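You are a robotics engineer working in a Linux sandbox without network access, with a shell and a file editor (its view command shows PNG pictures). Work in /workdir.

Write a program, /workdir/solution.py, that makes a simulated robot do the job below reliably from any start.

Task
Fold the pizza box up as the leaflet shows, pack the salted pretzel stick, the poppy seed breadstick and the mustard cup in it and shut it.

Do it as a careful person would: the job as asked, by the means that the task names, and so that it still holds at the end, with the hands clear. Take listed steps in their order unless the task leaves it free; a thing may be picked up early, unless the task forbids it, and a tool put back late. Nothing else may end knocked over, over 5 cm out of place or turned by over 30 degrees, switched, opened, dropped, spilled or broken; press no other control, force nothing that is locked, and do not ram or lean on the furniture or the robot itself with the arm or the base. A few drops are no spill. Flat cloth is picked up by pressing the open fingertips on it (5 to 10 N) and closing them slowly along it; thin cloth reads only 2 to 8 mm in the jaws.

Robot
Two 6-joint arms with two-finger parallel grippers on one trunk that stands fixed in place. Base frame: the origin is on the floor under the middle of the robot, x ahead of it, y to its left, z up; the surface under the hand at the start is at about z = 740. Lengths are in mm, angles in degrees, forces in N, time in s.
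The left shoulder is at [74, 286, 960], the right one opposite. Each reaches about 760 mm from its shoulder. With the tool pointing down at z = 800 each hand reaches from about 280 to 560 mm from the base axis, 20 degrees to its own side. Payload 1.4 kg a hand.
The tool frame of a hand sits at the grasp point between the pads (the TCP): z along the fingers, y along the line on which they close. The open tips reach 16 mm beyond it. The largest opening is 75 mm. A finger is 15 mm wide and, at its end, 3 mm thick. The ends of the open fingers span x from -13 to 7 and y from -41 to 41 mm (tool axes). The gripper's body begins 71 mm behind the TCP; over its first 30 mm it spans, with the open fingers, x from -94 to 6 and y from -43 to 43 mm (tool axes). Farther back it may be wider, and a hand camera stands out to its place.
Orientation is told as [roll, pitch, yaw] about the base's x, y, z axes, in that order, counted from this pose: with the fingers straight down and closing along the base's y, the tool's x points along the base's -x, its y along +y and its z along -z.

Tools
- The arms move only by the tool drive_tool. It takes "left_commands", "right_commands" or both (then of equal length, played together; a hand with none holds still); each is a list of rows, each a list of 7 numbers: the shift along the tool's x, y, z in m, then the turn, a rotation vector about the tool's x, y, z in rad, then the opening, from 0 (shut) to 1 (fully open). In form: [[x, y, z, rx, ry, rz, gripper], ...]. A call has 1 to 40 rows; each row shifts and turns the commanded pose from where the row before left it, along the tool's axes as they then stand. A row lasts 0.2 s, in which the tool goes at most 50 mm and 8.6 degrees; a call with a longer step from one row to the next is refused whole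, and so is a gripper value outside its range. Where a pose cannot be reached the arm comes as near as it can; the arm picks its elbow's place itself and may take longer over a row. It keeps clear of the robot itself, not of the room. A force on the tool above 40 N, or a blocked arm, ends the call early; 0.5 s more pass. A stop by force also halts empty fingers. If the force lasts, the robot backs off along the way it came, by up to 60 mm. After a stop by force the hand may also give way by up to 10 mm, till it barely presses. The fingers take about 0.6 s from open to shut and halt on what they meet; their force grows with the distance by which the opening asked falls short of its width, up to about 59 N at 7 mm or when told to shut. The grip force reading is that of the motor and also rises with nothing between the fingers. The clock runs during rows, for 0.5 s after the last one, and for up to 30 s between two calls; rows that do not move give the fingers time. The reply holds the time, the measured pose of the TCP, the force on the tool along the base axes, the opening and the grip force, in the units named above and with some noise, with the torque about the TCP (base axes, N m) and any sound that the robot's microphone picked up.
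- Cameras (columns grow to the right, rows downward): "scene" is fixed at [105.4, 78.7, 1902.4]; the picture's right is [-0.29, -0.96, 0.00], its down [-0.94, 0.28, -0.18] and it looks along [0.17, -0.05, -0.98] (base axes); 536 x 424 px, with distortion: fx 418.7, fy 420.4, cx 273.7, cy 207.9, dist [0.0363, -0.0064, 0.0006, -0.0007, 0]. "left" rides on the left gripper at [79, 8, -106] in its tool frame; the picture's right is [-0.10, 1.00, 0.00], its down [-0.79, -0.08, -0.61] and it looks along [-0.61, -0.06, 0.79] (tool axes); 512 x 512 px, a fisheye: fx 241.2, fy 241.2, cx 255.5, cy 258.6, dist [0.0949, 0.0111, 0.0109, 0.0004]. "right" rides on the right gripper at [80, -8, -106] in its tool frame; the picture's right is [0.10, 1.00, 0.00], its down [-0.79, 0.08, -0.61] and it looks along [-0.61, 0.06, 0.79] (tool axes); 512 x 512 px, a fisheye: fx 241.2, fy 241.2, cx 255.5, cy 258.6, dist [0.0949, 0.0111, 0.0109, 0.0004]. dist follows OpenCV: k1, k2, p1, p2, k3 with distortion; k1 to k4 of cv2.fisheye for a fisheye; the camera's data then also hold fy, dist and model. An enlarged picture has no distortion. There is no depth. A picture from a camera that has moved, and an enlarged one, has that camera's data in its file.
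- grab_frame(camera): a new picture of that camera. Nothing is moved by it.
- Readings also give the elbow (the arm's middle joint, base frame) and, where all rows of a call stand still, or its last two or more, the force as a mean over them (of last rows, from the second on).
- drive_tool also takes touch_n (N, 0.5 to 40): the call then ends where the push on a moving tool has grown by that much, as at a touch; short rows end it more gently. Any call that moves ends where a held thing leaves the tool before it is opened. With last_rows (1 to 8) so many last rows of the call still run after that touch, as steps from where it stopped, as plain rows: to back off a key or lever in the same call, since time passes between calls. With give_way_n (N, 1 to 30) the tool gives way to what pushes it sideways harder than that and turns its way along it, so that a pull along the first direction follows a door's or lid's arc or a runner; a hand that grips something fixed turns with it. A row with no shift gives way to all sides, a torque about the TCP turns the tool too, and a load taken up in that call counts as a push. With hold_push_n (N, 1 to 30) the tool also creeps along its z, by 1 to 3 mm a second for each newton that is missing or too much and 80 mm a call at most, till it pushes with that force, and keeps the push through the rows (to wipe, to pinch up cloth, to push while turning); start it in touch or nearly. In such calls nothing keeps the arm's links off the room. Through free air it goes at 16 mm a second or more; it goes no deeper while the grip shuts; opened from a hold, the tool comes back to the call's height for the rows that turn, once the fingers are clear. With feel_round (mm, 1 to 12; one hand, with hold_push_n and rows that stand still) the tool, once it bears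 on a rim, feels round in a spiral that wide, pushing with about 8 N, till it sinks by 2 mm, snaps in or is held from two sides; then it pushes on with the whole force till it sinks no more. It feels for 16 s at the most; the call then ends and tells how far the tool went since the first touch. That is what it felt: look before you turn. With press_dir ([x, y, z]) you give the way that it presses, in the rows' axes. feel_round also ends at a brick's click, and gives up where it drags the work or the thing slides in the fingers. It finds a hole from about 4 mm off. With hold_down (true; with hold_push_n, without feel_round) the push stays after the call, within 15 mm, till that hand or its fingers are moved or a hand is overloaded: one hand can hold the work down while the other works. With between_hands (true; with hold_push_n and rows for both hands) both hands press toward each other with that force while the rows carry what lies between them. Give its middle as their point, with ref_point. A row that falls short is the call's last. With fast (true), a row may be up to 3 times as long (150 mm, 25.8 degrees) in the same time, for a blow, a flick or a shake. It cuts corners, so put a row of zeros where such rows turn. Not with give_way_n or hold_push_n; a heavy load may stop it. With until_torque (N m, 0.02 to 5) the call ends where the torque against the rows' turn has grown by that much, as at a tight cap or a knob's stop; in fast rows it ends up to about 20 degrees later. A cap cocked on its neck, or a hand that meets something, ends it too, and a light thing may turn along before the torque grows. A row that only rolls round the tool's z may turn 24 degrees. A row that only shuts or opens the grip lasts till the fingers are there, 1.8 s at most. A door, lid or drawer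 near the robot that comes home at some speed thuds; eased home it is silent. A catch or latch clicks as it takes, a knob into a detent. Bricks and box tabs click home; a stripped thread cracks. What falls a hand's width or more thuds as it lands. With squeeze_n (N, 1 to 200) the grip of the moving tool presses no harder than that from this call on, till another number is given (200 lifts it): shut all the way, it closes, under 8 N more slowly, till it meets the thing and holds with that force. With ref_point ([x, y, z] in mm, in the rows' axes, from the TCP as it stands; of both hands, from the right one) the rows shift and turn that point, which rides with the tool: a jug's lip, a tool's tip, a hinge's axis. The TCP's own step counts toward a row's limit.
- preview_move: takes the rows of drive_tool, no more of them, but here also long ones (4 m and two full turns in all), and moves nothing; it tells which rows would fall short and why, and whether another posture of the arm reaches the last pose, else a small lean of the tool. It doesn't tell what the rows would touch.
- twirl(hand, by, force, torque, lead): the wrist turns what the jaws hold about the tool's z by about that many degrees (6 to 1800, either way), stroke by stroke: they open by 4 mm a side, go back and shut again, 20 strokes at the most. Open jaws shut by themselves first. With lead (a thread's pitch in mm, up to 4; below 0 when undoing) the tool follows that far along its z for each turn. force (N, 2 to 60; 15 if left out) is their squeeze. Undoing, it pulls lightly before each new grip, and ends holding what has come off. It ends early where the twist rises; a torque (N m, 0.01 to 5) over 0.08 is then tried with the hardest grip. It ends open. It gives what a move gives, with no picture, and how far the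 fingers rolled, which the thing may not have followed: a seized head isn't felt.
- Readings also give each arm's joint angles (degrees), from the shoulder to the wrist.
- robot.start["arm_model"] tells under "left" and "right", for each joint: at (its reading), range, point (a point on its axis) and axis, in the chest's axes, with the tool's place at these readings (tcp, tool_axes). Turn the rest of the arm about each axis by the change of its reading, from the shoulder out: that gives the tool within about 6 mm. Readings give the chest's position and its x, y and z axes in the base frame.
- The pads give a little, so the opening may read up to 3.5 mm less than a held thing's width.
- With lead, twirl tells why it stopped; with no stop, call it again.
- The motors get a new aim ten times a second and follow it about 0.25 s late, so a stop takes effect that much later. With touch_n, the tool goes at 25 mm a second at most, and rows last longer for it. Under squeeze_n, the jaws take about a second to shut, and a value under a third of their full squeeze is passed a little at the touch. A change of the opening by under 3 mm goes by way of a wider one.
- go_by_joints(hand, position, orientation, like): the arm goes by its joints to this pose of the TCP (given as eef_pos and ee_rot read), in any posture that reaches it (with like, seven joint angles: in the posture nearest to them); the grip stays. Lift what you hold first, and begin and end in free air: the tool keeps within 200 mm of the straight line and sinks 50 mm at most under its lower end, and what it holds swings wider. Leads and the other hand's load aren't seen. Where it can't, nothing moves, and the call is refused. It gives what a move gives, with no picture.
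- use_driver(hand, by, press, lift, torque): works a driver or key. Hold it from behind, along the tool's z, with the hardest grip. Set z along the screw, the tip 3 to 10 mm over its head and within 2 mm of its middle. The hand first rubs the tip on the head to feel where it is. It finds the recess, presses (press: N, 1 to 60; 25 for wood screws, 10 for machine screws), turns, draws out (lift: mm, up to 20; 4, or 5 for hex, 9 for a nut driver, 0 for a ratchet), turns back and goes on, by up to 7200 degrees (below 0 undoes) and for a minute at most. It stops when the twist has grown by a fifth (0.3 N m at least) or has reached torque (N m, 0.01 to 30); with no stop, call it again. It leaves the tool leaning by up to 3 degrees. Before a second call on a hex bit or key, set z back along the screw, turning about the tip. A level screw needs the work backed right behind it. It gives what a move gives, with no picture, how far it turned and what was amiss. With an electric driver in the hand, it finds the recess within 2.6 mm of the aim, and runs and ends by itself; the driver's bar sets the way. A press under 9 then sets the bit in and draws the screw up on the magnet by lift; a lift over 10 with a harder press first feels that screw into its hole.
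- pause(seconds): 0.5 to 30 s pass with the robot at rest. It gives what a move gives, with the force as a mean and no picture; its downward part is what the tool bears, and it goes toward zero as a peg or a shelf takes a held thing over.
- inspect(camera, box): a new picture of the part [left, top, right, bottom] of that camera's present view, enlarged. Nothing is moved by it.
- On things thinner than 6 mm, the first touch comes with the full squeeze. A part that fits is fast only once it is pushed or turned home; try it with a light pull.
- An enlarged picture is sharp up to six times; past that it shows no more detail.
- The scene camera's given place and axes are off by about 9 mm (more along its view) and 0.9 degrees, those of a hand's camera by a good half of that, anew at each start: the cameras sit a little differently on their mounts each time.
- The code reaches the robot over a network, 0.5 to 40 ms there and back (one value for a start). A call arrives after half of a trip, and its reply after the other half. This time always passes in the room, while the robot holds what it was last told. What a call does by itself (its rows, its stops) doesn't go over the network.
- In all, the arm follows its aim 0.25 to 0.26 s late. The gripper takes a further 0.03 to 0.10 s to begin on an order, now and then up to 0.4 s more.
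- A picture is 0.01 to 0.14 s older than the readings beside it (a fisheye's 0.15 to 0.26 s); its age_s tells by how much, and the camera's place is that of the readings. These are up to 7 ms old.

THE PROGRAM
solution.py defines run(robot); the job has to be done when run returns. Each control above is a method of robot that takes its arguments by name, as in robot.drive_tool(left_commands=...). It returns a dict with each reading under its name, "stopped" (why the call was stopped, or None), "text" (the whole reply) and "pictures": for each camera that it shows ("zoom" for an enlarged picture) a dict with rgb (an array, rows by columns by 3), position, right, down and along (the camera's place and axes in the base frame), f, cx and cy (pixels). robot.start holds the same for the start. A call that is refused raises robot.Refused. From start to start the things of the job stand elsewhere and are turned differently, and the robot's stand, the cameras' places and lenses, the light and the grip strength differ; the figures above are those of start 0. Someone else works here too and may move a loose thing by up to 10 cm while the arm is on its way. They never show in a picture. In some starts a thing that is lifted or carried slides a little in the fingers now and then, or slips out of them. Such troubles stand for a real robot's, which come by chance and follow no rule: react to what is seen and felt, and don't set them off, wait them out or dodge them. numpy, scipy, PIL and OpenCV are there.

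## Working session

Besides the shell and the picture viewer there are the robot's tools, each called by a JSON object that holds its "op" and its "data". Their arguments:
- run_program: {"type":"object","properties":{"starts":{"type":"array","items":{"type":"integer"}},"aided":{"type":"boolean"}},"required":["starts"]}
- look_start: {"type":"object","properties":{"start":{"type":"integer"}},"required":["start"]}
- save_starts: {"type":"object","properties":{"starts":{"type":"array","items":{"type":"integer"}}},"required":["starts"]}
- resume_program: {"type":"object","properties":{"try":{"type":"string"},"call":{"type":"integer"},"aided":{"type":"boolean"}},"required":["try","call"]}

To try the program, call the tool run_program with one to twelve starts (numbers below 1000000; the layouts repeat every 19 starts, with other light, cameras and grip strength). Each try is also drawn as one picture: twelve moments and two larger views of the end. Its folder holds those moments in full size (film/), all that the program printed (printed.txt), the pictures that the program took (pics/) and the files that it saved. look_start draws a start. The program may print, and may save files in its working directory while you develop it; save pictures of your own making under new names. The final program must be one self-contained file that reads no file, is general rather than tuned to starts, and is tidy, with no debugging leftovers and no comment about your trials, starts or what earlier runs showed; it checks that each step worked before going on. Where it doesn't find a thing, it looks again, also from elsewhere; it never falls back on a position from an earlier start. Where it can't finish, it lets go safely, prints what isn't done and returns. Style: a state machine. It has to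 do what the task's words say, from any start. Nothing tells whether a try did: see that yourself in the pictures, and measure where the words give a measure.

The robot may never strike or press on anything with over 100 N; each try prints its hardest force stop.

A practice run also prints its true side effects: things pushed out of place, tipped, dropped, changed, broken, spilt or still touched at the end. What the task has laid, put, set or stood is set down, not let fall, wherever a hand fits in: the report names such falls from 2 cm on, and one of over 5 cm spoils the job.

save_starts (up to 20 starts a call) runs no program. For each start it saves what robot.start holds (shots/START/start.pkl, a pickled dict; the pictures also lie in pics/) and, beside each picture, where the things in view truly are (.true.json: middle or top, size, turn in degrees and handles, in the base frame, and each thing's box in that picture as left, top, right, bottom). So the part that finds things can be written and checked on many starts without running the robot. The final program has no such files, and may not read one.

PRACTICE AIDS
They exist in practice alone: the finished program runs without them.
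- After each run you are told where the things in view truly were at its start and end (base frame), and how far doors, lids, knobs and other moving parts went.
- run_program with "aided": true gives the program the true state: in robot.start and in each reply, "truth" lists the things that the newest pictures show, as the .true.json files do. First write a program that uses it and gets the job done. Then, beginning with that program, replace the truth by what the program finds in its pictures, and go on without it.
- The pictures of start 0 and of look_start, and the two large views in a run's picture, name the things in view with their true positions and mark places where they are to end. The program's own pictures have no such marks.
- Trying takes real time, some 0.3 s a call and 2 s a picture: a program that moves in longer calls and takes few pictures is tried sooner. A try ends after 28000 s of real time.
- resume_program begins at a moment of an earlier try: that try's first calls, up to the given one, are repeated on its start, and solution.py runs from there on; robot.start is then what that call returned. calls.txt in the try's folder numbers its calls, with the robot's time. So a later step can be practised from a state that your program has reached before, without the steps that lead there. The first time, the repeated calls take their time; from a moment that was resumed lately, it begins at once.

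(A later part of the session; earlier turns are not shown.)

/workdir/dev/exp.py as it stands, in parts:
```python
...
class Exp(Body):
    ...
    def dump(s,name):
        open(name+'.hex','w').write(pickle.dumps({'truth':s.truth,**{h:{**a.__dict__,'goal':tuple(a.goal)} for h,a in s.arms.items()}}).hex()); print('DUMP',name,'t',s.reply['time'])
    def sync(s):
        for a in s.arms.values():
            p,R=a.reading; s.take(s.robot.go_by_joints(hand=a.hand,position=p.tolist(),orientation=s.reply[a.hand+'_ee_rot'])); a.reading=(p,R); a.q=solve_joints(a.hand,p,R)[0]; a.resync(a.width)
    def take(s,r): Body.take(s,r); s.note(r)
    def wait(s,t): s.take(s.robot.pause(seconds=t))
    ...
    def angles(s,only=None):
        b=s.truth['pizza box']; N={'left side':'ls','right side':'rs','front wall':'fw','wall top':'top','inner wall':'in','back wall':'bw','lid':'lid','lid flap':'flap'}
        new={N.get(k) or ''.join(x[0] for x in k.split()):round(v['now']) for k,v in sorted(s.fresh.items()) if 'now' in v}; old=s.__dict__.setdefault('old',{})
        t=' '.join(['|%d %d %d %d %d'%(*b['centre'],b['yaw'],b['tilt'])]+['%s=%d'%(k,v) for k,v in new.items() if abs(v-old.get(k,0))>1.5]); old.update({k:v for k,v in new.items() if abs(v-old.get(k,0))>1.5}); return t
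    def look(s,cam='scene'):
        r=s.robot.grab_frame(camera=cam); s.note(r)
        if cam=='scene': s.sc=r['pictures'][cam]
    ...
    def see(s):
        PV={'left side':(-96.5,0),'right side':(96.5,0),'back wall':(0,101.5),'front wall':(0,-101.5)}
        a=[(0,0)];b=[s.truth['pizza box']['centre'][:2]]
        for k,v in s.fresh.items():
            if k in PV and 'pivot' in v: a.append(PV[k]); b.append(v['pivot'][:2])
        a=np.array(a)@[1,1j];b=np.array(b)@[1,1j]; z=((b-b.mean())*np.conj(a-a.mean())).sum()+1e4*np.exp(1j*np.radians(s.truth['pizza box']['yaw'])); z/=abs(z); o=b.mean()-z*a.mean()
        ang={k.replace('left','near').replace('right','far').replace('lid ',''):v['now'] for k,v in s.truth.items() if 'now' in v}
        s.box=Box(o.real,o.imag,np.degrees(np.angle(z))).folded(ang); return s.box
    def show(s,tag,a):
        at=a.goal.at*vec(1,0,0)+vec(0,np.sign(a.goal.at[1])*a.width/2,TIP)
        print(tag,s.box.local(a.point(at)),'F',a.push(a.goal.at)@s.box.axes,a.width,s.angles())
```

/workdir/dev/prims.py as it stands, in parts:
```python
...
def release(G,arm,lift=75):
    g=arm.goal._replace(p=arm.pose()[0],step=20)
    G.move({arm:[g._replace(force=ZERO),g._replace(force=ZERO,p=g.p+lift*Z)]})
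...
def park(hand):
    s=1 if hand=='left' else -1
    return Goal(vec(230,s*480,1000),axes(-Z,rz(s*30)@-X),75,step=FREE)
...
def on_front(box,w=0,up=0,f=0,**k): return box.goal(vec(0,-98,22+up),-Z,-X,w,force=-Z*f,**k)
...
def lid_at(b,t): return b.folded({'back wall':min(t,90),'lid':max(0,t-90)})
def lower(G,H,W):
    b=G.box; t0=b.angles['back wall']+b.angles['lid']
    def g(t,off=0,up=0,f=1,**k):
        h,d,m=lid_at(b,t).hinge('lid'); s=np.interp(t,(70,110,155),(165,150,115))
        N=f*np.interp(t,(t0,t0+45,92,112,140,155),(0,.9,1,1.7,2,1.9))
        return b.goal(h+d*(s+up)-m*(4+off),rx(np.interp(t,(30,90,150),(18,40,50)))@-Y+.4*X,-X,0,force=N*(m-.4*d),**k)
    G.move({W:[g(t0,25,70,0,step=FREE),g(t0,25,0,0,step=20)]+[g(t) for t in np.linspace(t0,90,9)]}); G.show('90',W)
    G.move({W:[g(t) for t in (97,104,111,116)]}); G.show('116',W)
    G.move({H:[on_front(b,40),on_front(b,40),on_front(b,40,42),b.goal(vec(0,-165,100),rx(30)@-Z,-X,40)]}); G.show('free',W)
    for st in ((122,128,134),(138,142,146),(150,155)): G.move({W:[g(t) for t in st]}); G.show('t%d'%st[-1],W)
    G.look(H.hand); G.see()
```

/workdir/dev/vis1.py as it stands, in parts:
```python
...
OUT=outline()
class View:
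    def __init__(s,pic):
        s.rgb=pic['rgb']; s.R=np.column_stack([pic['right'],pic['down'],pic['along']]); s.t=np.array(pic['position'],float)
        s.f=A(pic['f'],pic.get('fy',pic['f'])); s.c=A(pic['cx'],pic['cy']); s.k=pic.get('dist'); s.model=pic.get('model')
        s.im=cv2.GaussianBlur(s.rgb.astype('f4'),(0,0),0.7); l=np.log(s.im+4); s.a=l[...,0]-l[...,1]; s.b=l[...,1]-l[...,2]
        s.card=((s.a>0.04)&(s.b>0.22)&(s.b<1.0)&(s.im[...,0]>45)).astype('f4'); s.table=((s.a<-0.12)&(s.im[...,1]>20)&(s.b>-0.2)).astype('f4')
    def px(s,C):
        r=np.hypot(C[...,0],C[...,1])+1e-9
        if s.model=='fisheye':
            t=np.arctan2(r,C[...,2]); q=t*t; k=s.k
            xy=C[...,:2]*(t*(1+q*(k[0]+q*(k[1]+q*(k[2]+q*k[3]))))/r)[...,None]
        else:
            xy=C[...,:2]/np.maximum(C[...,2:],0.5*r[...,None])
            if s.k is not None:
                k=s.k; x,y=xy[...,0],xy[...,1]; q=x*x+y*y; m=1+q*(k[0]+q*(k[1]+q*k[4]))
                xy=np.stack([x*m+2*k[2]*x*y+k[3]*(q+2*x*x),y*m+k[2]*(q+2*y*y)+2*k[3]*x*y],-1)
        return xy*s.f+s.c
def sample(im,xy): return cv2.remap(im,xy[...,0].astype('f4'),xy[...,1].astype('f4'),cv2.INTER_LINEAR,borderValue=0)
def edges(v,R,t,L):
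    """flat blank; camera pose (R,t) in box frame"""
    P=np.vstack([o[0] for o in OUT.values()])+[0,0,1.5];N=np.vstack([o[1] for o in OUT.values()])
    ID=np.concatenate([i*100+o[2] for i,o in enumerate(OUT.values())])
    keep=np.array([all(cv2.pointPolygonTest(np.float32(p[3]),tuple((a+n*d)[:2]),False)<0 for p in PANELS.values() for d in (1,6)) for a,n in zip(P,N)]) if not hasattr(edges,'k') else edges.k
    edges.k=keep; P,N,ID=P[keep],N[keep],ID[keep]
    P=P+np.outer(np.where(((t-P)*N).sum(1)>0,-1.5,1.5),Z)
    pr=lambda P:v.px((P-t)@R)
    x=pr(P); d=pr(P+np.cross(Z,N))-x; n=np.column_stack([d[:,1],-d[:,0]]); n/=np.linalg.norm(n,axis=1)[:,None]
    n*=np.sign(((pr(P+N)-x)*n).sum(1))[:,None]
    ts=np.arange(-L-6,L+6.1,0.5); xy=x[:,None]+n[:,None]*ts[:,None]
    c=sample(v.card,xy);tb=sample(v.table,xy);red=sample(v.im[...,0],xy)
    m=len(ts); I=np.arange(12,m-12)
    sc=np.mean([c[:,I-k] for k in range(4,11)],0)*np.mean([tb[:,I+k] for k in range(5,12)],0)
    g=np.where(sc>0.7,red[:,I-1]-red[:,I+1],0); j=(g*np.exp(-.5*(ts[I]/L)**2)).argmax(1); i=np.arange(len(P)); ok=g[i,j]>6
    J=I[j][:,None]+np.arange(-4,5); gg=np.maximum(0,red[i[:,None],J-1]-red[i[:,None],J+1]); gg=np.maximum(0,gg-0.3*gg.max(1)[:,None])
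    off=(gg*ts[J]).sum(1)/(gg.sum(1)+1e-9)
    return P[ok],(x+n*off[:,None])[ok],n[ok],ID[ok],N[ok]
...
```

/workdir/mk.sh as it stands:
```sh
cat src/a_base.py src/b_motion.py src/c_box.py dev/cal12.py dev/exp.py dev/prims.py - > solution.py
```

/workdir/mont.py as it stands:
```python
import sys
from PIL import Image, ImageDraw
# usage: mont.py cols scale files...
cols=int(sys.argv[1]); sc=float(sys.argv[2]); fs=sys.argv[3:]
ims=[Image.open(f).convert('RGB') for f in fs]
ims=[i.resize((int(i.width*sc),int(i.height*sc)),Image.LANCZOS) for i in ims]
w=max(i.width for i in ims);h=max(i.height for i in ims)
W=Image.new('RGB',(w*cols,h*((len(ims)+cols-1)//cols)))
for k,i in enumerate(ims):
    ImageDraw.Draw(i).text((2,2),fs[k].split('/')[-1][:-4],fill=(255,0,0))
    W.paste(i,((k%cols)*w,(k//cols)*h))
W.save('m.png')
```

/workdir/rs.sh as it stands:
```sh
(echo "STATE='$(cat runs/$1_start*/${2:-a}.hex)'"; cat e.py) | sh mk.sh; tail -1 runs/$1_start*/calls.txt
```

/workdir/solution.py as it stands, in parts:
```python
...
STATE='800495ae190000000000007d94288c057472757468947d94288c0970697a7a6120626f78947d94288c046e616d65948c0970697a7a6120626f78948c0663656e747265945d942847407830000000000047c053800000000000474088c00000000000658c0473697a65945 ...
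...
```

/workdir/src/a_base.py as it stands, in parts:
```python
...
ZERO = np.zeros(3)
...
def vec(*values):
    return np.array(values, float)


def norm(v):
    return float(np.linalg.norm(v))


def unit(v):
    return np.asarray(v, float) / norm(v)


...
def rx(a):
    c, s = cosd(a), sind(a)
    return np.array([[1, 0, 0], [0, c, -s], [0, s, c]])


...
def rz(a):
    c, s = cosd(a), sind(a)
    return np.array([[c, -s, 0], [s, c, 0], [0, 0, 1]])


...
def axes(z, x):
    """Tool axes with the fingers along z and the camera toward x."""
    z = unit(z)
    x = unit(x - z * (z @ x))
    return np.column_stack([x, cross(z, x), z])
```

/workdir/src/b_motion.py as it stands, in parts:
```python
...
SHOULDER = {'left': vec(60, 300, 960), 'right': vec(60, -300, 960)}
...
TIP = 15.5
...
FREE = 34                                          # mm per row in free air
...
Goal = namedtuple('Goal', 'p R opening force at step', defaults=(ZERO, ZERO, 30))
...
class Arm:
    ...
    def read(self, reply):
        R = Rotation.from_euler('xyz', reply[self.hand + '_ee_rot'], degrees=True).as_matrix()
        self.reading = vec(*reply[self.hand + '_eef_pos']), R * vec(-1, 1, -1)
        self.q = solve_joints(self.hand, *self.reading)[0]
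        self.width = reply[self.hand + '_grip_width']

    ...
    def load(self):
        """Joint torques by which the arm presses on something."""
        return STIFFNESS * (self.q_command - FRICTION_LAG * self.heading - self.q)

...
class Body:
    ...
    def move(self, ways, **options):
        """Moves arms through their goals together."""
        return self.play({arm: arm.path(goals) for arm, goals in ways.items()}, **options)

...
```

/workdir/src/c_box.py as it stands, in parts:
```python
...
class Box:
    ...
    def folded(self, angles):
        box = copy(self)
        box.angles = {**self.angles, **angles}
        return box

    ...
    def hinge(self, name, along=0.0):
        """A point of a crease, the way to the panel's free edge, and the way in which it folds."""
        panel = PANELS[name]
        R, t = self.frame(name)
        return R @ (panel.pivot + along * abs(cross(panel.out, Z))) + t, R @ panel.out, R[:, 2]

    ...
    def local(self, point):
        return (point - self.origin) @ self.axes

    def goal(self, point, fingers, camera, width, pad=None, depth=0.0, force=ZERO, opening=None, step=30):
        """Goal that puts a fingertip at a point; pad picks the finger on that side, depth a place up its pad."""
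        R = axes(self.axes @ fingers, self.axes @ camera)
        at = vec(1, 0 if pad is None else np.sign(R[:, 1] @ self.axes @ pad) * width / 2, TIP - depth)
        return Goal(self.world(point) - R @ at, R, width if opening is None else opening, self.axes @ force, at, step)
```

```bash
cd /workdir; grep -n "DUMP" runs/075*/printed.txt; grep -E "^32[5-9] " runs/075*/calls.txt; tail -8 solution.py | cut -c1-200; ls runs | tail -3
```

```text
13:DUMP b t 437.0
19:DUMP a t 461.5
325 432.6 s pause
326 432.7 s preview_move
327 437.0 s drive_tool
328 437.1 s grab_frame
329 437.1 s preview_move
STATE='800495ae190000000000007d94288c057472757468947d94288c0970697a7a6120626f78947d94288c046e616d65948c0970697a7a6120626f78948c0663656e747265945d942847407830000000000047c053800000000000474088c00000000
def run(robot):
    G=Exp(robot,STATE); R=G.R; L=G.L
    G.look('right'); G.see()
    wing(G,R,L,'near wing'); G.look('right')
    flap(G,R,L); G.look('right'); G.look(); G.see(); G.dump('a')
    G.move({L:[G.box.goal(vec(0,330,260),rx(50)@-Y+.5*X,-X,0,step=FREE)]})
    lower(G,R,L); G.look(); G.dump('b')
073_start12
074_start12
075_start12
```

{"op": "resume_program", "data": {"try": "075_start12", "call": 328, "aided": true}}

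```text
start 12: the program ran to its end; ended at 505 s after 52 calls; force stops 0; side effects: snack box lid is still touched; picture: runs/076_start12/film.png
truly, at the start (base frame, mm): pizza box middle [417.0, -61.0, 741.0], turned 6.0 degrees; salted pretzel stick middle [316.0, -386.0, 766.0], turned 55.0 degrees; pizza box inside top [417.0, -59.0, 743.0], turned 6.0 degrees; poppy seed breadstick middle [372.0, -429.0, 766.0], turned 50.0 degrees; mustard cup middle [230.0, 421.0, 755.0], turned 170.0 degrees; pizza box left front ear middle [309.0, -200.0, 741.0], turned to -0.0 degrees (shut 90.0, open 0.0); pizza box inner wall middle [436.0, -245.0, 741.0], turned to 0.0 degrees (shut 90.0, open 0.0); pizza box wall top middle [433.0, -217.0, 741.0], turned to -0.0 degrees (shut 90.0, open 0.0); pizza box front wall middle [430.0, -188.0, 741.0], turned to -0.0 degrees (shut 90.0, open 0.0); white serving board middle [344.0, -408.0, 746.0], turned -37.0 degrees; pizza box lid flap middle [381.0, 304.0, 741.0], turned to 0.0 degrees (shut 90.0, open 0.0); pizza box left side middle [296.0, -73.0, 741.0], turned to 0.0 degrees (shut 90.0, open 0.0); pizza box left lid wing middle [281.0, 179.0, 741.0], turned to 0.0 degrees (shut 90.0, open 0.0); pizza box right front ear middle [551.0, -176.0, 741.0], turned to -0.0 degrees (shut 90.0, open 0.0); pizza box lid middle [393.0, 187.0, 741.0], turned to 0.0 degrees (shut 90.0, open 0.0); pizza box left back ear middle [283.0, 53.0, 741.0], turned to 0.0 degrees (shut 90.0, open 0.0)
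truly, at the end (base frame, mm): pizza box middle [373.0, -186.0, 741.0], turned -4.0 degrees; salted pretzel stick middle [316.0, -387.0, 766.0], turned 55.0 degrees; pizza box inside top [374.0, -184.0, 743.0], turned -4.0 degrees; poppy seed breadstick middle [372.0, -429.0, 766.0], turned 50.0 degrees; mustard cup middle [230.0, 421.0, 755.0], turned 170.0 degrees; pizza box lid middle [384.0, -40.0, 882.0], turned to 11.0 degrees (shut 90.0, open 0.0); pizza box wall top middle [367.0, -284.0, 793.0], turned to 88.5 degrees (shut 90.0, open 0.0); pizza box back wall middle [381.0, -74.0, 765.0], turned to 65.2 degrees (shut 90.0, open 0.0); pizza box left lid wing middle [290.0, -52.0, 890.0], turned to 87.2 degrees (shut 90.0, open 0.0); pizza box inner wall middle [367.0, -280.0, 768.0], turned to 90.7 degrees (shut 90.0, open 0.0); pizza box front wall middle [366.0, -287.0, 767.0], turned to 89.4 degrees (shut 90.0, open 0.0); pizza box left back ear middle [312.0, -85.0, 767.0], turned to 94.4 degrees (shut 90.0, open 0.0); pizza box right lid wing middle [475.0, -65.0, 890.0], turned to 87.6 degrees (shut 90.0, open 0.0); pizza box right back ear middle [449.0, -98.0, 767.0], turned to 101.3 degrees (shut 90.0, open 0.0); pizza box left front ear middle [299.0, -279.0, 767.0], turned to 89.6 degrees (shut 90.0, open 0.0); pizza box left side middle [277.0, -179.0, 767.0], turned to 89.2 degrees (shut 90.0, open 0.0)
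truly, parts that move: pizza box left front ear turns from 90 (shut) to 0 (open) degrees: -0 at the start, -0 to 89.6 on the way, 89.6 at the end; pizza box inner wall turns from 90 (shut) to 0 (open) degrees: 0 at the start, 0 to 91 on the way, 90.7 at the end; pizza box wall top turns from 90 (shut) to 0 (open) degrees: -0 at the start, -0 to 90 on the way, 88.5 at the end; pizza box front wall turns from 90 (shut) to 0 (open) degrees: -0 at the start, -0 to 90.1 on the way, 89.4 at the end; pizza box lid flap turns from 90 (shut) to 0 (open) degrees: 0 at the start, -19.5 to 119.4 on the way, 69 at the end; pizza box left side turns from 90 (shut) to 0 (open) degrees: 0 at the start, 0 to 89.2 on the way, 89.2 at the end; pizza box left lid wing turns from 90 (shut) to 0 (open) degrees: 0 at the start, 0 to 148.5 on the way, 87.2 at the end; pizza box right front ear turns from 90 (shut) to 0 (open) degrees: -0 at the start, -0 to -0 on the way, -0 at the end
grip [-126.8  177.4  278.9] F [-0.2  1.6  2.2] 1.9 |389 -75 790 35 29 bw=35 fw=90 in=91 lbe=95 lfe=90 ls=89 flap=-8 rbe=102 rs=89 top=90
w45 [-117.6  155.7  293. ] F [0.1 0.5 0.6] 2.1 |387 -75 791 35 29 llw=42
w90 [-93.5 146.1 298.5] F [0.1 0.7 0.6] 2.1 |386 -75 791 36 30 bw=32 llw=87 rlw=88
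w135 [-66.9 155.6 294.9] F [-0.5  0.2  0.1] 2.1 |384 -75 792 36 30 llw=132
w152 [-60.1 164.2 290.5] F [-0.8  0.1  0.1] 2.1 |384 -75 792 36 30 llw=148
let [-94.1 193.7 384.3] F [ 0.1 -0.5 -0.7] 24.9 |384 -73 792 36 30 llw=87
grip [218.5 255.  137.7] F [-0.3  1.2  0.6] 2.1 |384 -56 741 -6 0 flap=0
f45 [211.3 248.3 145.9] F [ 0.6  0.1 -1.4] 2.1 |383 -56 741 -6 0 flap=43
f90 [205.  240.1 142.5] F [-0.4  0.3  0.5] 2.1 |384 -55 741 -6 0 flap=89
f120 [201.6 235.7 136.4] F [ 0.2 -0.1 -0.3] 2.1 |384 -55 741 -6 0 flap=119
let [199.8 232.9 205.2] F [ 0.  -0.2 -0.4] 25.1 |384 -55 741 -6 0 flap=70
DUMP a t 490.8
90 [  0.  105.7 210.5] F [-0.3 -0.8 -0.4] 0.0 |384 -55 741 -6 0 bw=84 lid=7
116 [ -0.5  40.9 184.8] F [-0.1 -0.9 -1.2] 0.0 |384 -55 741 -6 0 bw=91 lid=25
free [ -0.4  40.2 184. ] F [-0.4 -0.2 -0.6] 0.0 |382 -77 741 -5 0 lid=17 top=88
t134 [ -1.3  11.6 146.4] F [-0.6  1.  -0. ] 0.0 |380 -108 741 -5 0 lid=22
t146 [ -1.7   3.9 115.9] F [-0.8  1.   0.1] 0.0 |377 -151 742 -4 0 bw=85 lid=14
t155 [-6.   7.3 89. ] F [-0.6  0.6  1. ] 0.0 |373 -186 742 -4 0 bw=65 lid=11
DUMP b t 505.2
```

```bash
cd /workdir && python3 - <<'E'
s=open('dev/prims.py').read()
s=s[:s.index('def lower(')]
s+='''def lower(G,H,W):
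    b=G.box; t0=b.angles['back wall']+b.angles['lid']
    def g(t,off=0,up=0,f=1,**k):
        h,d,m=lid_at(b,t).hinge('lid'); s=np.interp(t,(70,110,155),(165,140,115))
        N=f*np.interp(t,(t0,t0+45,92,112,140,155),(0,.9,1,1.8,2.1,1.9))
        return b.goal(h+d*(s+up)-m*(4+off),rx(np.interp(t,(30,90,150),(18,40,50)))@-Y+.4*X,-X,0,force=N*(m-.4*d),**k)
    def top(lift,**k): return b.goal(vec(0,-97,56+lift),rx(42)@-Z,-X,0,**k)
    G.move({H:[top(50,step=FREE),top(7,step=20),top(0,step=2),top(0,force=-Z*15),top(0,force=-Z*15+Y*3)],W:[g(t0,25,70,0,step=FREE)]}); G.show('top',H)
    G.move({W:[g(t0,25,0,0,step=20)]+[g(t) for t in np.linspace(t0,90,9)]}); G.show('90',W)
    for st in ((97,104,111,116),(122,128,134),(138,142,146),(150,155)): G.move({W:[g(t) for t in st]}); G.show('t%d'%st[-1],W)
    G.move({H:[top(0),top(4),top(4)._replace(p=top(4).p-top(4).R[:,2]*60)]})
    G.look(H.hand); G.see()
def tuck(G,H,W):
    b=G.box; l0=b.angles['lid']; a0=b.angles['flap']
    def g(lid,a,back=0,f=1,more=0,**k):
        bx=b.folded({'back wall':90,'lid':lid,'flap':a}); _,d,m=bx.hinge('lid'); h,e,n=bx.hinge('flap')
        up,low=h-d*26-m*1.5,h+e*27-n*1.5; z=rx(-90)@unit(up-low)
        return b.goal((up+low)/2-z*back,z,-X,norm(up-low)+more,force=f*(m*.9+d*(a-a0)*.075),**k)
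    G.move({H:[g(l0,a0,70,0,15)._replace(p=g(l0,a0,60).p-b.axes[:,1]*60),g(l0,a0,50,0,15),g(l0,a0,8,0,10,step=12),g(l0,a0,step=4)]}); G.show('cap',H)
    def back(lift,**k): return b.goal(vec(0,96,57+lift),vec(.1,-.5,-1),-X,0,**k)
    G.move({W:[W.goal._replace(force=ZERO,p=W.goal.p+25*Z),back(50),back(7,step=20),back(0,step=2),back(0,force=-9*Z)]}); G.show('back',W)
    for st in (((67,80),(68,92)),((69,100),(70,106)),((74,106),(78,106)),((80,106),(82,104))):
        G.move({H:[g(*x) for x in st]}); G.show('f%d,%d'%st[-1],H)
    G.look(H.hand)
    G.move({H:[b.goal(vec(0,-97,55),rx(t)@-Z,-X,32,-Y,force=-Z*f) for t,f in ((40,1),(20,2),(0,4),(0,10))]}); G.show('shut',H); print(G.heard.count('click'))
    G.wait(8); G.show('w',H)
    release(G,H,60); G.show('relH',H); release(G,W,60); G.wait(5); G.show('relW',W); G.look(H.hand)
def put(G,arm,name,u,v,camera,width,z0,squeeze):
    t=G.truth[name]; c=vec(*t['centre']); b=G.box
    toward=unit((SHOULDER[arm.hand]-c)*vec(1,1,0)); cam=rz(t['yaw'])@X if 'stick' in name else toward; cam=cam*np.sign(cam@toward)
    def at(lift,w,**k): return Goal(vec(c[0],c[1],z0+5+TIP+lift),axes(-Z,cam),w,**k)
    def to(lift,w,**k): return b.goal(vec(u,v,8+lift),-Z,camera,w,**k)
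    G.move({arm:[at(110,width+24,step=FREE),at(40,width+24),at(0,width+24,step=10)]}); F0=G.robot.pause(seconds=1)[arm.hand+'_ft_force']
    G.move({arm:[at(0,0)]*3},squeeze_n=squeeze); print('grip',arm.width,G.reply[arm.hand+'_grasp_force'])
    G.move({arm:[at(30,0,step=8),at(170 if 'cup' in name else 100,0,step=20)]}); print('lift',arm.width,F0,G.robot.pause(seconds=1)[arm.hand+'_ft_force']); G.look(arm.hand)
    G.move({arm:[to(185 if 'cup' in name else 100,0,step=25),to(20,0,step=15),to(0,0,step=5)]}); print(G.truth[name]['centre'])
    G.move({arm:[to(0,width+10)]*2+[to(100,width+10,step=15)]},squeeze_n=200); G.look(arm.hand); print(b.local(vec(*G.truth[name]['centre'])),G.truth[name]['yaw'])
'''
open('dev/prims.py','w').write(s)
E
cat > e.py <<'E'
def run(robot):
    G=Exp(robot,STATE); R=G.R; L=G.L; b=G.box
    G.move({R:[on_front(b,40),on_front(b,40),on_front(b,40,90),park('right')],L:[L.goal._replace(p=L.goal.p+30*Z),park('left')]}); G.look(); G.see()
    put(G,R,'salted pretzel stick',0,-52,-X,37,752,4)
    put(G,R,'poppy seed breadstick',0,0,-X,37,752,4)
    G.move({R:[park('right')]})
    put(G,L,'mustard cup',0,53,Y,53,740,8)
    G.move({L:[G.box.goal(vec(0,53,230),-Z,Y,0),G.box.goal(vec(0,330,260),rx(50)@-Y+.5*X,-X,0,step=FREE)]}); G.look(); G.see(); G.dump('a')
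    lower(G,R,L); G.dump('b')
    tuck(G,R,L); G.look()
E
sh rs.sh 076 a; grep " 490.8" runs/076*/calls.txt
```

```text
380 505.3 s grab_frame
362 490.8 s drive_tool
```

{"op": "resume_program", "data": {"try": "076_start12", "call": 364, "aided": true}}

```text
start 12: the program crashed; ended at 567 s after 49 calls; force stops 0; side effects: none; picture: runs/077_start12/film.png
truly, at the start (base frame, mm): pizza box middle [417.0, -61.0, 741.0], turned 6.0 degrees; salted pretzel stick middle [316.0, -386.0, 766.0], turned 55.0 degrees; pizza box inside top [417.0, -59.0, 743.0], turned 6.0 degrees; poppy seed breadstick middle [372.0, -429.0, 766.0], turned 50.0 degrees; mustard cup middle [230.0, 421.0, 755.0], turned 170.0 degrees; pizza box left front ear middle [309.0, -200.0, 741.0], turned to -0.0 degrees (shut 90.0, open 0.0); pizza box inner wall middle [436.0, -245.0, 741.0], turned to 0.0 degrees (shut 90.0, open 0.0); pizza box wall top middle [433.0, -217.0, 741.0], turned to -0.0 degrees (shut 90.0, open 0.0); pizza box front wall middle [430.0, -188.0, 741.0], turned to -0.0 degrees (shut 90.0, open 0.0); white serving board middle [344.0, -408.0, 746.0], turned -37.0 degrees; pizza box lid flap middle [381.0, 304.0, 741.0], turned to 0.0 degrees (shut 90.0, open 0.0); pizza box left side middle [296.0, -73.0, 741.0], turned to 0.0 degrees (shut 90.0, open 0.0); pizza box left lid wing middle [281.0, 179.0, 741.0], turned to 0.0 degrees (shut 90.0, open 0.0); pizza box right front ear middle [551.0, -176.0, 741.0], turned to -0.0 degrees (shut 90.0, open 0.0); pizza box lid middle [393.0, 187.0, 741.0], turned to 0.0 degrees (shut 90.0, open 0.0); pizza box left back ear middle [283.0, 53.0, 741.0], turned to 0.0 degrees (shut 90.0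, open 0.0)
truly, at the end (base frame, mm): pizza box middle [384.0, -55.0, 741.0], turned -6.0 degrees; salted pretzel stick middle [378.0, -107.0, 757.0], turned -6.0 degrees; pizza box inside top [384.0, -54.0, 743.0], turned -6.0 degrees; poppy seed breadstick middle [385.0, -57.0, 757.0], turned -7.0 degrees; mustard cup middle [387.0, -8.0, 758.0], turned 39.0 degrees; pizza box right back ear middle [461.0, 30.0, 767.0], turned to 102.0 degrees (shut 90.0, open 0.0); pizza box left back ear middle [325.0, 47.0, 767.0], turned to 94.7 degrees (shut 90.0, open 0.0); pizza box back wall middle [396.0, 67.0, 755.0], turned to 32.1 degrees (shut 90.0, open 0.0); pizza box left side middle [287.0, -46.0, 767.0], turned to 89.2 degrees (shut 90.0, open 0.0); pizza box right side middle [480.0, -65.0, 767.0], turned to 89.2 degrees (shut 90.0, open 0.0); pizza box wall top middle [374.0, -153.0, 793.0], turned to 88.5 degrees (shut 90.0, open 0.0); pizza box inner wall middle [374.0, -150.0, 768.0], turned to 90.7 degrees (shut 90.0, open 0.0); pizza box front wall middle [374.0, -157.0, 767.0], turned to 89.4 degrees (shut 90.0, open 0.0); pizza box lid middle [406.0, 171.0, 819.0], turned to -0.7 degrees (shut 90.0, open 0.0); pizza box left lid wing middle [313.0, 173.0, 838.0], turned to 87.3 degrees (shut 90.0, open 0.0); pizza box right lid wing middle [497.0, 155.0, 838.0], turned to 87.7 degrees (shut 90.0, open 0.0)
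truly, parts that move: pizza box left front ear turns from 90 (shut) to 0 (open) degrees: -0 at the start, -0 to 89.6 on the way, 89.6 at the end; pizza box inner wall turns from 90 (shut) to 0 (open) degrees: 0 at the start, 0 to 91 on the way, 90.7 at the end; pizza box wall top turns from 90 (shut) to 0 (open) degrees: -0 at the start, -0 to 89.7 on the way, 88.5 at the end; pizza box front wall turns from 90 (shut) to 0 (open) degrees: -0 at the start, -0 to 90.1 on the way, 89.4 at the end; pizza box lid flap turns from 90 (shut) to 0 (open) degrees: 0 at the start, -9 to 119.4 on the way, 69.6 at the end; pizza box left side turns from 90 (shut) to 0 (open) degrees: 0 at the start, 0 to 89.2 on the way, 89.2 at the end; pizza box left lid wing turns from 90 (shut) to 0 (open) degrees: 0 at the start, 0 to 148.5 on the way, 87.3 at the end; pizza box right front ear turns from 90 (shut) to 0 (open) degrees: -0 at the start, -0 to -0 on the way, -0 at the end
grip 31.0 4.2
lift 31.0 [0.3, -0.5, 1.4] [0.0, -0.6, -1.4]
[378.0, -107.0, 757.0]
[ -0.8 -52.3  17. ] -6.0
grip 30.4 3.9
lift 30.4 [1.2, 0.8, 1.3] [-0.3, 0.5, -1.3]
[385.0, -57.0, 757.0]
[ 1.  -1.9 17. ] -7.0
grip 50.7 10.2
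lift 50.7 [-0.3, -0.8, 0.7] [-0.2, 0.1, -2.2]
[387.0, -8.0, 758.0]
[-2.  47.1 18. ] 39.0
Traceback (most recent call last):
  File "solution.py", line 659, in run
    G.move({L:[G.box.goal(vec(0,53,230),-Z,Y,0),G.box.goal(vec(0,330,260),rx(50)@-Y+.5*X,-X,0,step=FREE)]}); G.look(); G.see(); G.dump('a')
    ~~~~~~^^^^^^^^^^^^^^^^^^^^^^^^^^^^^^^^^^^^^^^^^^^^^^^^^^^^^^^^^^^^^^^^^^^^^^^^^^^^^^^^^^^^^^^^^^^^^^^^^
  File "solution.py", line 271, in move
    return self.play({arm: arm.path(goals) for arm, goals in ways.items()}, **options)
                           ~~~~~~~~^^^^^^^
  File "solution.py", line 226, in path
    raise Upset(f'the {self.hand} hand cannot reach {goal.p.round()} {last.round()}')
<run_path>.Upset: the left hand cannot reach [390.  -3. 986.] [-48.  55.  22.  88.  -1. -47.]
```

```bash
cd /workdir
cat > e.py <<'E'
def run(robot):
    G=Exp(robot,STATE); R=G.R; L=G.L; G.take(robot.start); G.sync()
    G.move({L:[G.box.goal(vec(0,53,215),vec(.3,-.4,-1),Y,0),G.box.goal(vec(0,330,260),rx(50)@-Y+.5*X,-X,0,step=FREE)]}); G.look(); G.see(); G.dump('a')
    lower(G,R,L); G.dump('b')
    tuck(G,R,L); G.look()
E
sh rs.sh 076 a; tail -1 runs/077*/calls.txt
```

```text
380 505.3 s grab_frame
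413 566.8 s grab_frame
```

{"op": "resume_program", "data": {"try": "077_start12", "call": 413, "aided": true}}

```text
start 12: the program ran to its end; ended at 620 s after 43 calls; force stops 0; side effects: snack box lid is still touched; picture: runs/078_start12/film.png
truly, at the start (base frame, mm): pizza box middle [417.0, -61.0, 741.0], turned 6.0 degrees; salted pretzel stick middle [316.0, -386.0, 766.0], turned 55.0 degrees; pizza box inside top [417.0, -59.0, 743.0], turned 6.0 degrees; poppy seed breadstick middle [372.0, -429.0, 766.0], turned 50.0 degrees; mustard cup middle [230.0, 421.0, 755.0], turned 170.0 degrees; pizza box left front ear middle [309.0, -200.0, 741.0], turned to -0.0 degrees (shut 90.0, open 0.0); pizza box inner wall middle [436.0, -245.0, 741.0], turned to 0.0 degrees (shut 90.0, open 0.0); pizza box wall top middle [433.0, -217.0, 741.0], turned to -0.0 degrees (shut 90.0, open 0.0); pizza box front wall middle [430.0, -188.0, 741.0], turned to -0.0 degrees (shut 90.0, open 0.0); white serving board middle [344.0, -408.0, 746.0], turned -37.0 degrees; pizza box lid flap middle [381.0, 304.0, 741.0], turned to 0.0 degrees (shut 90.0, open 0.0); pizza box left side middle [296.0, -73.0, 741.0], turned to 0.0 degrees (shut 90.0, open 0.0); pizza box left lid wing middle [281.0, 179.0, 741.0], turned to 0.0 degrees (shut 90.0, open 0.0); pizza box right front ear middle [551.0, -176.0, 741.0], turned to -0.0 degrees (shut 90.0, open 0.0); pizza box lid middle [393.0, 187.0, 741.0], turned to 0.0 degrees (shut 90.0, open 0.0); pizza box left back ear middle [283.0, 53.0, 741.0], turned to 0.0 degrees (shut 90.0, open 0.0)
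truly, at the end (base frame, mm): pizza box middle [384.0, -54.0, 741.0], turned -5.0 degrees; salted pretzel stick middle [378.0, -106.0, 757.0], turned -6.0 degrees; pizza box inside top [384.0, -53.0, 743.0], turned -5.0 degrees; poppy seed breadstick middle [384.0, -57.0, 757.0], turned -7.0 degrees; mustard cup middle [386.0, -7.0, 758.0], turned 39.0 degrees; pizza box lid flap middle [374.0, -151.0, 857.0], turned to 21.6 degrees (shut 90.0, open 0.0); pizza box wall top middle [374.0, -153.0, 793.0], turned to 87.7 degrees (shut 90.0, open 0.0); pizza box lid middle [385.0, -40.0, 825.0], turned to 74.3 degrees (shut 90.0, open 0.0); pizza box back wall middle [393.0, 49.0, 767.0], turned to 85.9 degrees (shut 90.0, open 0.0); pizza box inner wall middle [375.0, -149.0, 768.0], turned to 91.5 degrees (shut 90.0, open 0.0); pizza box front wall middle [374.0, -156.0, 767.0], turned to 89.4 degrees (shut 90.0, open 0.0); pizza box left back ear middle [325.0, 50.0, 767.0], turned to 89.5 degrees (shut 90.0, open 0.0); pizza box right back ear middle [461.0, 37.0, 767.0], turned to 89.5 degrees (shut 90.0, open 0.0); pizza box right lid wing middle [476.0, -59.0, 807.0], turned to 87.8 degrees (shut 90.0, open 0.0); pizza box left lid wing middle [291.0, -42.0, 807.0], turned to 87.4 degrees (shut 90.0, open 0.0); pizza box right side middle [480.0, -64.0, 767.0], turned to 89.2 degrees (shut 90.0, open 0.0)
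truly, parts that move: pizza box left front ear turns from 90 (shut) to 0 (open) degrees: -0 at the start, -0 to 90.1 on the way, 89.6 at the end; pizza box inner wall turns from 90 (shut) to 0 (open) degrees: 0 at the start, 0 to 91.5 on the way, 91.5 at the end; pizza box wall top turns from 90 (shut) to 0 (open) degrees: -0 at the start, -0 to 89.7 on the way, 87.7 at the end; pizza box front wall turns from 90 (shut) to 0 (open) degrees: -0 at the start, -0 to 90.5 on the way, 89.4 at the end; pizza box lid flap turns from 90 (shut) to 0 (open) degrees: 0 at the start, 0 to 73.2 on the way, 21.6 at the end; pizza box left side turns from 90 (shut) to 0 (open) degrees: 0 at the start, 0 to 89.2 on the way, 89.2 at the end; pizza box left lid wing turns from 90 (shut) to 0 (open) degrees: 0 at the start, 0 to 87.8 on the way, 87.4 at the end; pizza box right front ear turns from 90 (shut) to 0 (open) degrees: -0 at the start, -0 to 89.6 on the way, 89.6 at the end
DUMP a t 572.8
top [ -3.1 -94.8  55.6] F [  0.2   1.8 -14.4] 0.0 |384 -55 741 -6 0 bw=32 fw=90 in=91 lfe=90 llw=87 ls=89 flap=70 rbe=102 rlw=88 rs=89 top=88
90 [  0.3 106.7 205.4] F [ 0.4 -2.3 -1.5] 0.0 |384 -55 741 -6 0 bw=84 lid=7
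t116 [ -0.6  43.3 176.9] F [-0.4 -0.2 -0.9] 0.0 |384 -55 741 -6 0 bw=91 lid=25
t134 [ -1.5  14.6 145.6] F [ 0.  -0.1 -1.4] 0.0 |384 -55 741 -6 0 lid=44
t146 [ -2.1   4.  119.1] F [-0.1  0.2 -1.4] 0.0 |384 -55 741 -6 0 lbe=95 lid=56
t155 [-2.2  0.4 99.3] F [-0.5  0.9 -0.4] 0.0 |384 -55 741 -6 0 lid=66
DUMP b t 587.9
cap [ -1.7 -75.3 112.5] F [ 0.1 -0.3  0.8] 45.8 |384 -55 741 -6 0 lid=68
back [-1.5 95.9 56.4] F [ 0.1  0.  -9.2] 0.0 |384 -55 741 -6 0
f68,92 [ -2.1 -80.5 103.7] F [0.1 0.  0.3] 38.8 |384 -55 741 -6 0 lid=71
f70,106 [ -2.5 -83.4  95.2] F [ 0.1  0.7 -0.1] 34.8 |384 -55 741 -6 0 bw=89 lid=74 flap=73
f78,106 [ -2.8 -87.2  71.9] F [ 0.3  1.7 -1.6] 34.8 |384 -55 741 -6 0 lid=83 flap=68 rbe=96
f82,104 [ -2.3 -88.5  69.6] F [ 0.8  5.  -6.4] 34.6 |383 -55 741 -6 0 flap=66 rbe=94
shut [  -0.9 -104.2   57.3] F [ -0.3   1.1 -10.7] 32.1 |384 -54 741 -5 0 bw=87 lbe=89 lid=92 flap=2 rbe=89
0
w [  -1.  -104.1   57.1] F [ -0.3   1.  -10.7] 32.1 |383 -54 741 -5 0
relH [  -0.2 -104.9  117.6] F [-0.1  0.1 -0.6] 32.5 |383 -54 741 -5 0 flap=19
relW [ -1.8  97.6 116.3] F [-0.1 -0.3 -0.9] 0.0 |384 -54 741 -5 0 lid=74 flap=22
```

```bash
cd /workdir && ls runs/078_start12/pics runs/078_start12/film; python3 mont.py 3 0.9 runs/078_start12/pics/*right.png
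```

```text
runs/078_start12/film:
00_491s.png
01_517s.png
02_517s.png
03_547s.png
04_547s.png
05_573s.png
06_573s.png
07_611s.png
08_611s.png
09_620s.png
10_620s.png
11_620s.png

runs/078_start12/pics:
474_left.json
474_left.png
479_scene.json
479_scene.png
494_right.json
494_right.png
507_right.json
507_right.png
517_right.json
517_right.png
518_scene.json
518_scene.png
```

View /workdir/m.png

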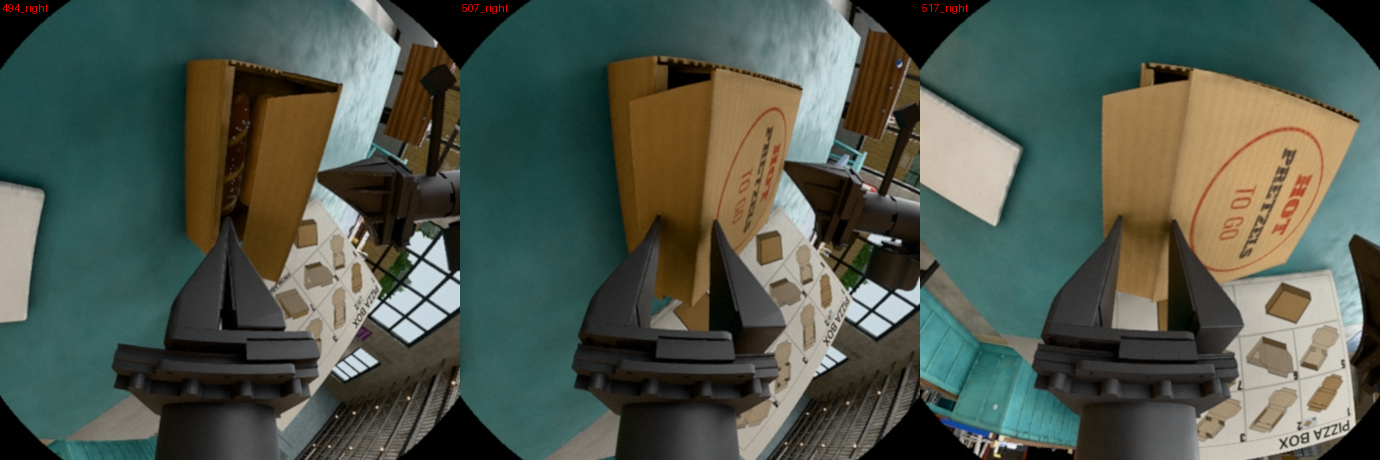

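```bash
cd /workdir && sed -i 's/force=f\*(m\*.9+d\*(a-a0)\*.075)/force=f*(m*.9-d*(a-a0)*.085)/' dev/prims.py
cat > e.py <<'E'
def run(robot):
    G=Exp(robot,STATE); R=G.R; L=G.L
    tuck(G,R,L); G.look(); G.dump('a')
E
sh rs.sh 078 b; grep " 587.9" runs/078*/calls.txt
```

```text
456 620.3 s grab_frame
432 587.9 s drive_tool
```

{"op": "resume_program", "data": {"try": "078_start12", "call": 433, "aided": true}}

```text
start 12: the program ran to its end; ended at 620 s after 23 calls; force stops 0; side effects: none; picture: runs/079_start12/film.png
truly, at the start (base frame, mm): pizza box middle [417.0, -61.0, 741.0], turned 6.0 degrees; salted pretzel stick middle [316.0, -386.0, 766.0], turned 55.0 degrees; pizza box inside top [417.0, -59.0, 743.0], turned 6.0 degrees; poppy seed breadstick middle [372.0, -429.0, 766.0], turned 50.0 degrees; mustard cup middle [230.0, 421.0, 755.0], turned 170.0 degrees; pizza box left front ear middle [309.0, -200.0, 741.0], turned to -0.0 degrees (shut 90.0, open 0.0); pizza box inner wall middle [436.0, -245.0, 741.0], turned to 0.0 degrees (shut 90.0, open 0.0); pizza box wall top middle [433.0, -217.0, 741.0], turned to -0.0 degrees (shut 90.0, open 0.0); pizza box front wall middle [430.0, -188.0, 741.0], turned to -0.0 degrees (shut 90.0, open 0.0); white serving board middle [344.0, -408.0, 746.0], turned -37.0 degrees; pizza box lid flap middle [381.0, 304.0, 741.0], turned to 0.0 degrees (shut 90.0, open 0.0); pizza box left side middle [296.0, -73.0, 741.0], turned to 0.0 degrees (shut 90.0, open 0.0); pizza box left lid wing middle [281.0, 179.0, 741.0], turned to 0.0 degrees (shut 90.0, open 0.0); pizza box right front ear middle [551.0, -176.0, 741.0], turned to -0.0 degrees (shut 90.0, open 0.0); pizza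 box lid middle [393.0, 187.0, 741.0], turned to 0.0 degrees (shut 90.0, open 0.0); pizza box left back ear middle [283.0, 53.0, 741.0], turned to 0.0 degrees (shut 90.0, open 0.0)
truly, at the end (base frame, mm): pizza box middle [383.0, -53.0, 741.0], turned -5.0 degrees; salted pretzel stick middle [378.0, -105.0, 757.0], turned -6.0 degrees; pizza box inside top [384.0, -52.0, 743.0], turned -5.0 degrees; poppy seed breadstick middle [384.0, -56.0, 757.0], turned -7.0 degrees; mustard cup middle [386.0, -6.0, 758.0], turned 39.0 degrees; pizza box wall top middle [374.0, -151.0, 793.0], turned to 88.6 degrees (shut 90.0, open 0.0); pizza box lid flap middle [375.0, -143.0, 771.0], turned to 87.2 degrees (shut 90.0, open 0.0); pizza box back wall middle [393.0, 49.0, 767.0], turned to 87.5 degrees (shut 90.0, open 0.0); pizza box inner wall middle [375.0, -147.0, 768.0], turned to 90.6 degrees (shut 90.0, open 0.0); pizza box front wall middle [374.0, -155.0, 767.0], turned to 89.4 degrees (shut 90.0, open 0.0); pizza box lid middle [384.0, -46.0, 793.0], turned to 92.5 degrees (shut 90.0, open 0.0); pizza box left back ear middle [325.0, 51.0, 767.0], turned to 89.4 degrees (shut 90.0, open 0.0); pizza box right back ear middle [461.0, 38.0, 767.0], turned to 89.5 degrees (shut 90.0, open 0.0); pizza box right lid wing middle [476.0, -58.0, 772.0], turned to 87.8 degrees (shut 90.0, open 0.0); pizza box left lid wing middle [291.0, -41.0, 772.0], turned to 87.8 degrees (shut 90.0, open 0.0); pizza box right side middle [480.0, -62.0, 767.0], turned to 89.3 degrees (shut 90.0, open 0.0)
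truly, parts that move: pizza box left front ear turns from 90 (shut) to 0 (open) degrees: -0 at the start, -0 to 89.6 on the way, 89.6 at the end; pizza box inner wall turns from 90 (shut) to 0 (open) degrees: 0 at the start, 0 to 90.7 on the way, 90.6 at the end; pizza box wall top turns from 90 (shut) to 0 (open) degrees: -0 at the start, -0 to 88.6 on the way, 88.6 at the end; pizza box front wall turns from 90 (shut) to 0 (open) degrees: -0 at the start, -0 to 90.5 on the way, 89.4 at the end; pizza box lid flap turns from 90 (shut) to 0 (open) degrees: 0 at the start, 0 to 97.4 on the way, 87.2 at the end; pizza box left side turns from 90 (shut) to 0 (open) degrees: 0 at the start, 0 to 89.2 on the way, 89.2 at the end; pizza box left lid wing turns from 90 (shut) to 0 (open) degrees: 0 at the start, 0 to 87.8 on the way, 87.8 at the end; pizza box right front ear turns from 90 (shut) to 0 (open) degrees: -0 at the start, -0 to -0 on the way, -0 at the end
cap [ -1.8 -75.5 113. ] F [ 0.2 -0.3  0.9] 45.8 |384 -55 741 -6 0 bw=91 fw=89 in=91 lbe=95 llw=87 ls=89 lid=68 flap=69 rlw=88 rs=89 top=89
back [-1.  95.8 56.5] F [-0.1  0.1 -9.1] 0.0 |384 -55 741 -6 0 rbe=102
f68,92 [ -2.  -72.5 104.8] F [ 0.2  1.3 -0.3] 38.8 |384 -55 741 -6 0 bw=88 lid=72 flap=81
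f70,106 [ -2.3 -69.7  97.2] F [-0.1  1.9 -0.4] 34.8 |383 -55 741 -6 0 bw=86 lbe=89 lid=76 flap=96 rbe=89
f78,106 [ -2.3 -73.7  73.4] F [0.  1.6 0.1] 34.6 |384 -54 741 -5 0 lid=82
f82,104 [ -2.4 -74.5  63.6] F [ 0.2  1.5 -0.2] 34.6 |383 -53 741 -5 0 lid=85
shut [ -1.1 -97.8  53.4] F [-0.1  0.1 -8.4] 31.4 |383 -53 741 -5 0 bw=88 lfe=90 lid=92 flap=87
0
w [ -1.3 -97.7  53.4] F [-0.1  0.1 -8.6] 31.5 |383 -53 741 -5 0
relH [ -1.8 -97.7 113.8] F [ 0.  -0.1  0.1] 31.4 |383 -53 741 -5 0
relW [ -1.2  98.5 116.2] F [ 0.1 -0.5 -1. ] 0.0 |383 -53 741 -5 0
DUMP a t 620.1
```

```bash
cd /workdir
cp dev/prims.py dev/prims_079.py
cat > t.py <<'E'
exec(open('dev/off.py').read())
A=vec
src=open('dev/vis1.py').read(); exec(src[src.index('class View'):src.index('def edges')])
import pickle
ims=[]
for s in range(19):
    d=pickle.load(open(f'shots/{s}/start.pkl','rb')); v=View(d['pictures']['scene'])
    x,y=np.mgrid[850:50:-4,700:-700:-4]; P=np.dstack([x,y,0*x+740.]); im=sample(v.rgb,v.px((P-v.t)@v.R))
    for xx in (300,400,500,600): im[(850-xx)//4,::6]=255
    im[::6,175]=255
    cv2.putText(im,str(s),(3,15),0,.55,(255,0,0),2); ims.append(im); print(s,v.t.round(),v.rgb.shape[:2],round(v.f[0]),end='; ')
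ims.append(0*im)
cv2.imwrite('m.png',np.vstack([np.hstack(ims[i:i+4]) for i in range(0,20,4)])[...,::-1])
print({k:(v if k!='rgb' else 0) for k,v in d['pictures']['left'].items()})
E
python3 t.py
```

```text
0 [ 105.   79. 1902.] (424, 536) 419; 1 [  141. -1022.  1054.] (424, 536) 568; 2 [ 128.  231. 2164.] (424, 536) 568; 3 [  88. -163. 1850.] (424, 536) 344; 4 [ 214. -297. 1820.] (424, 536) 368; 5 [ 191.  233. 1872.] (424, 536) 386; 6 [ 160.  729. 1387.] (424, 536) 510; 7 [ 150.  113. 1825.] (424, 536) 317; 8 [ -74. -325. 2149.] (424, 536) 568; 9 [ 141. -160. 1817.] (424, 536) 417; 10 [  96. -177. 2179.] (424, 536) 568; 11 [  52. -164. 2205.] (424, 536) 495; 12 [ -22.    3. 1836.] (424, 536) 418; 13 [ 329.  512. 1696.] (424, 536) 348; 14 [ 145.    1. 1855.] (424, 536) 386; 15 [ 212.  102. 1831.] (424, 536) 413; 16 [ 268. -704. 1489.] (424, 536) 363; 17 [  12.   56. 2174.] (424, 536) 568; 18 [  87.  -21. 1844.] (424, 536) 408; {'position': array([ 206.4,  431.7, 1102. ]), 'right': array([0.1, 1. , 0. ]), 'down': array([ 0.8, -0.1,  0.6]), 'along': array([ 0.6, -0. , -0.8]), 'f': 241.2, 'cx': 255.5, 'cy': 258.6, 'fy': 241.2, 'dist': array([0.1, 0. , 0. , 0. ]), 'model': 'fisheye', 'age_s': 0.192, 'rgb': 0}
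```

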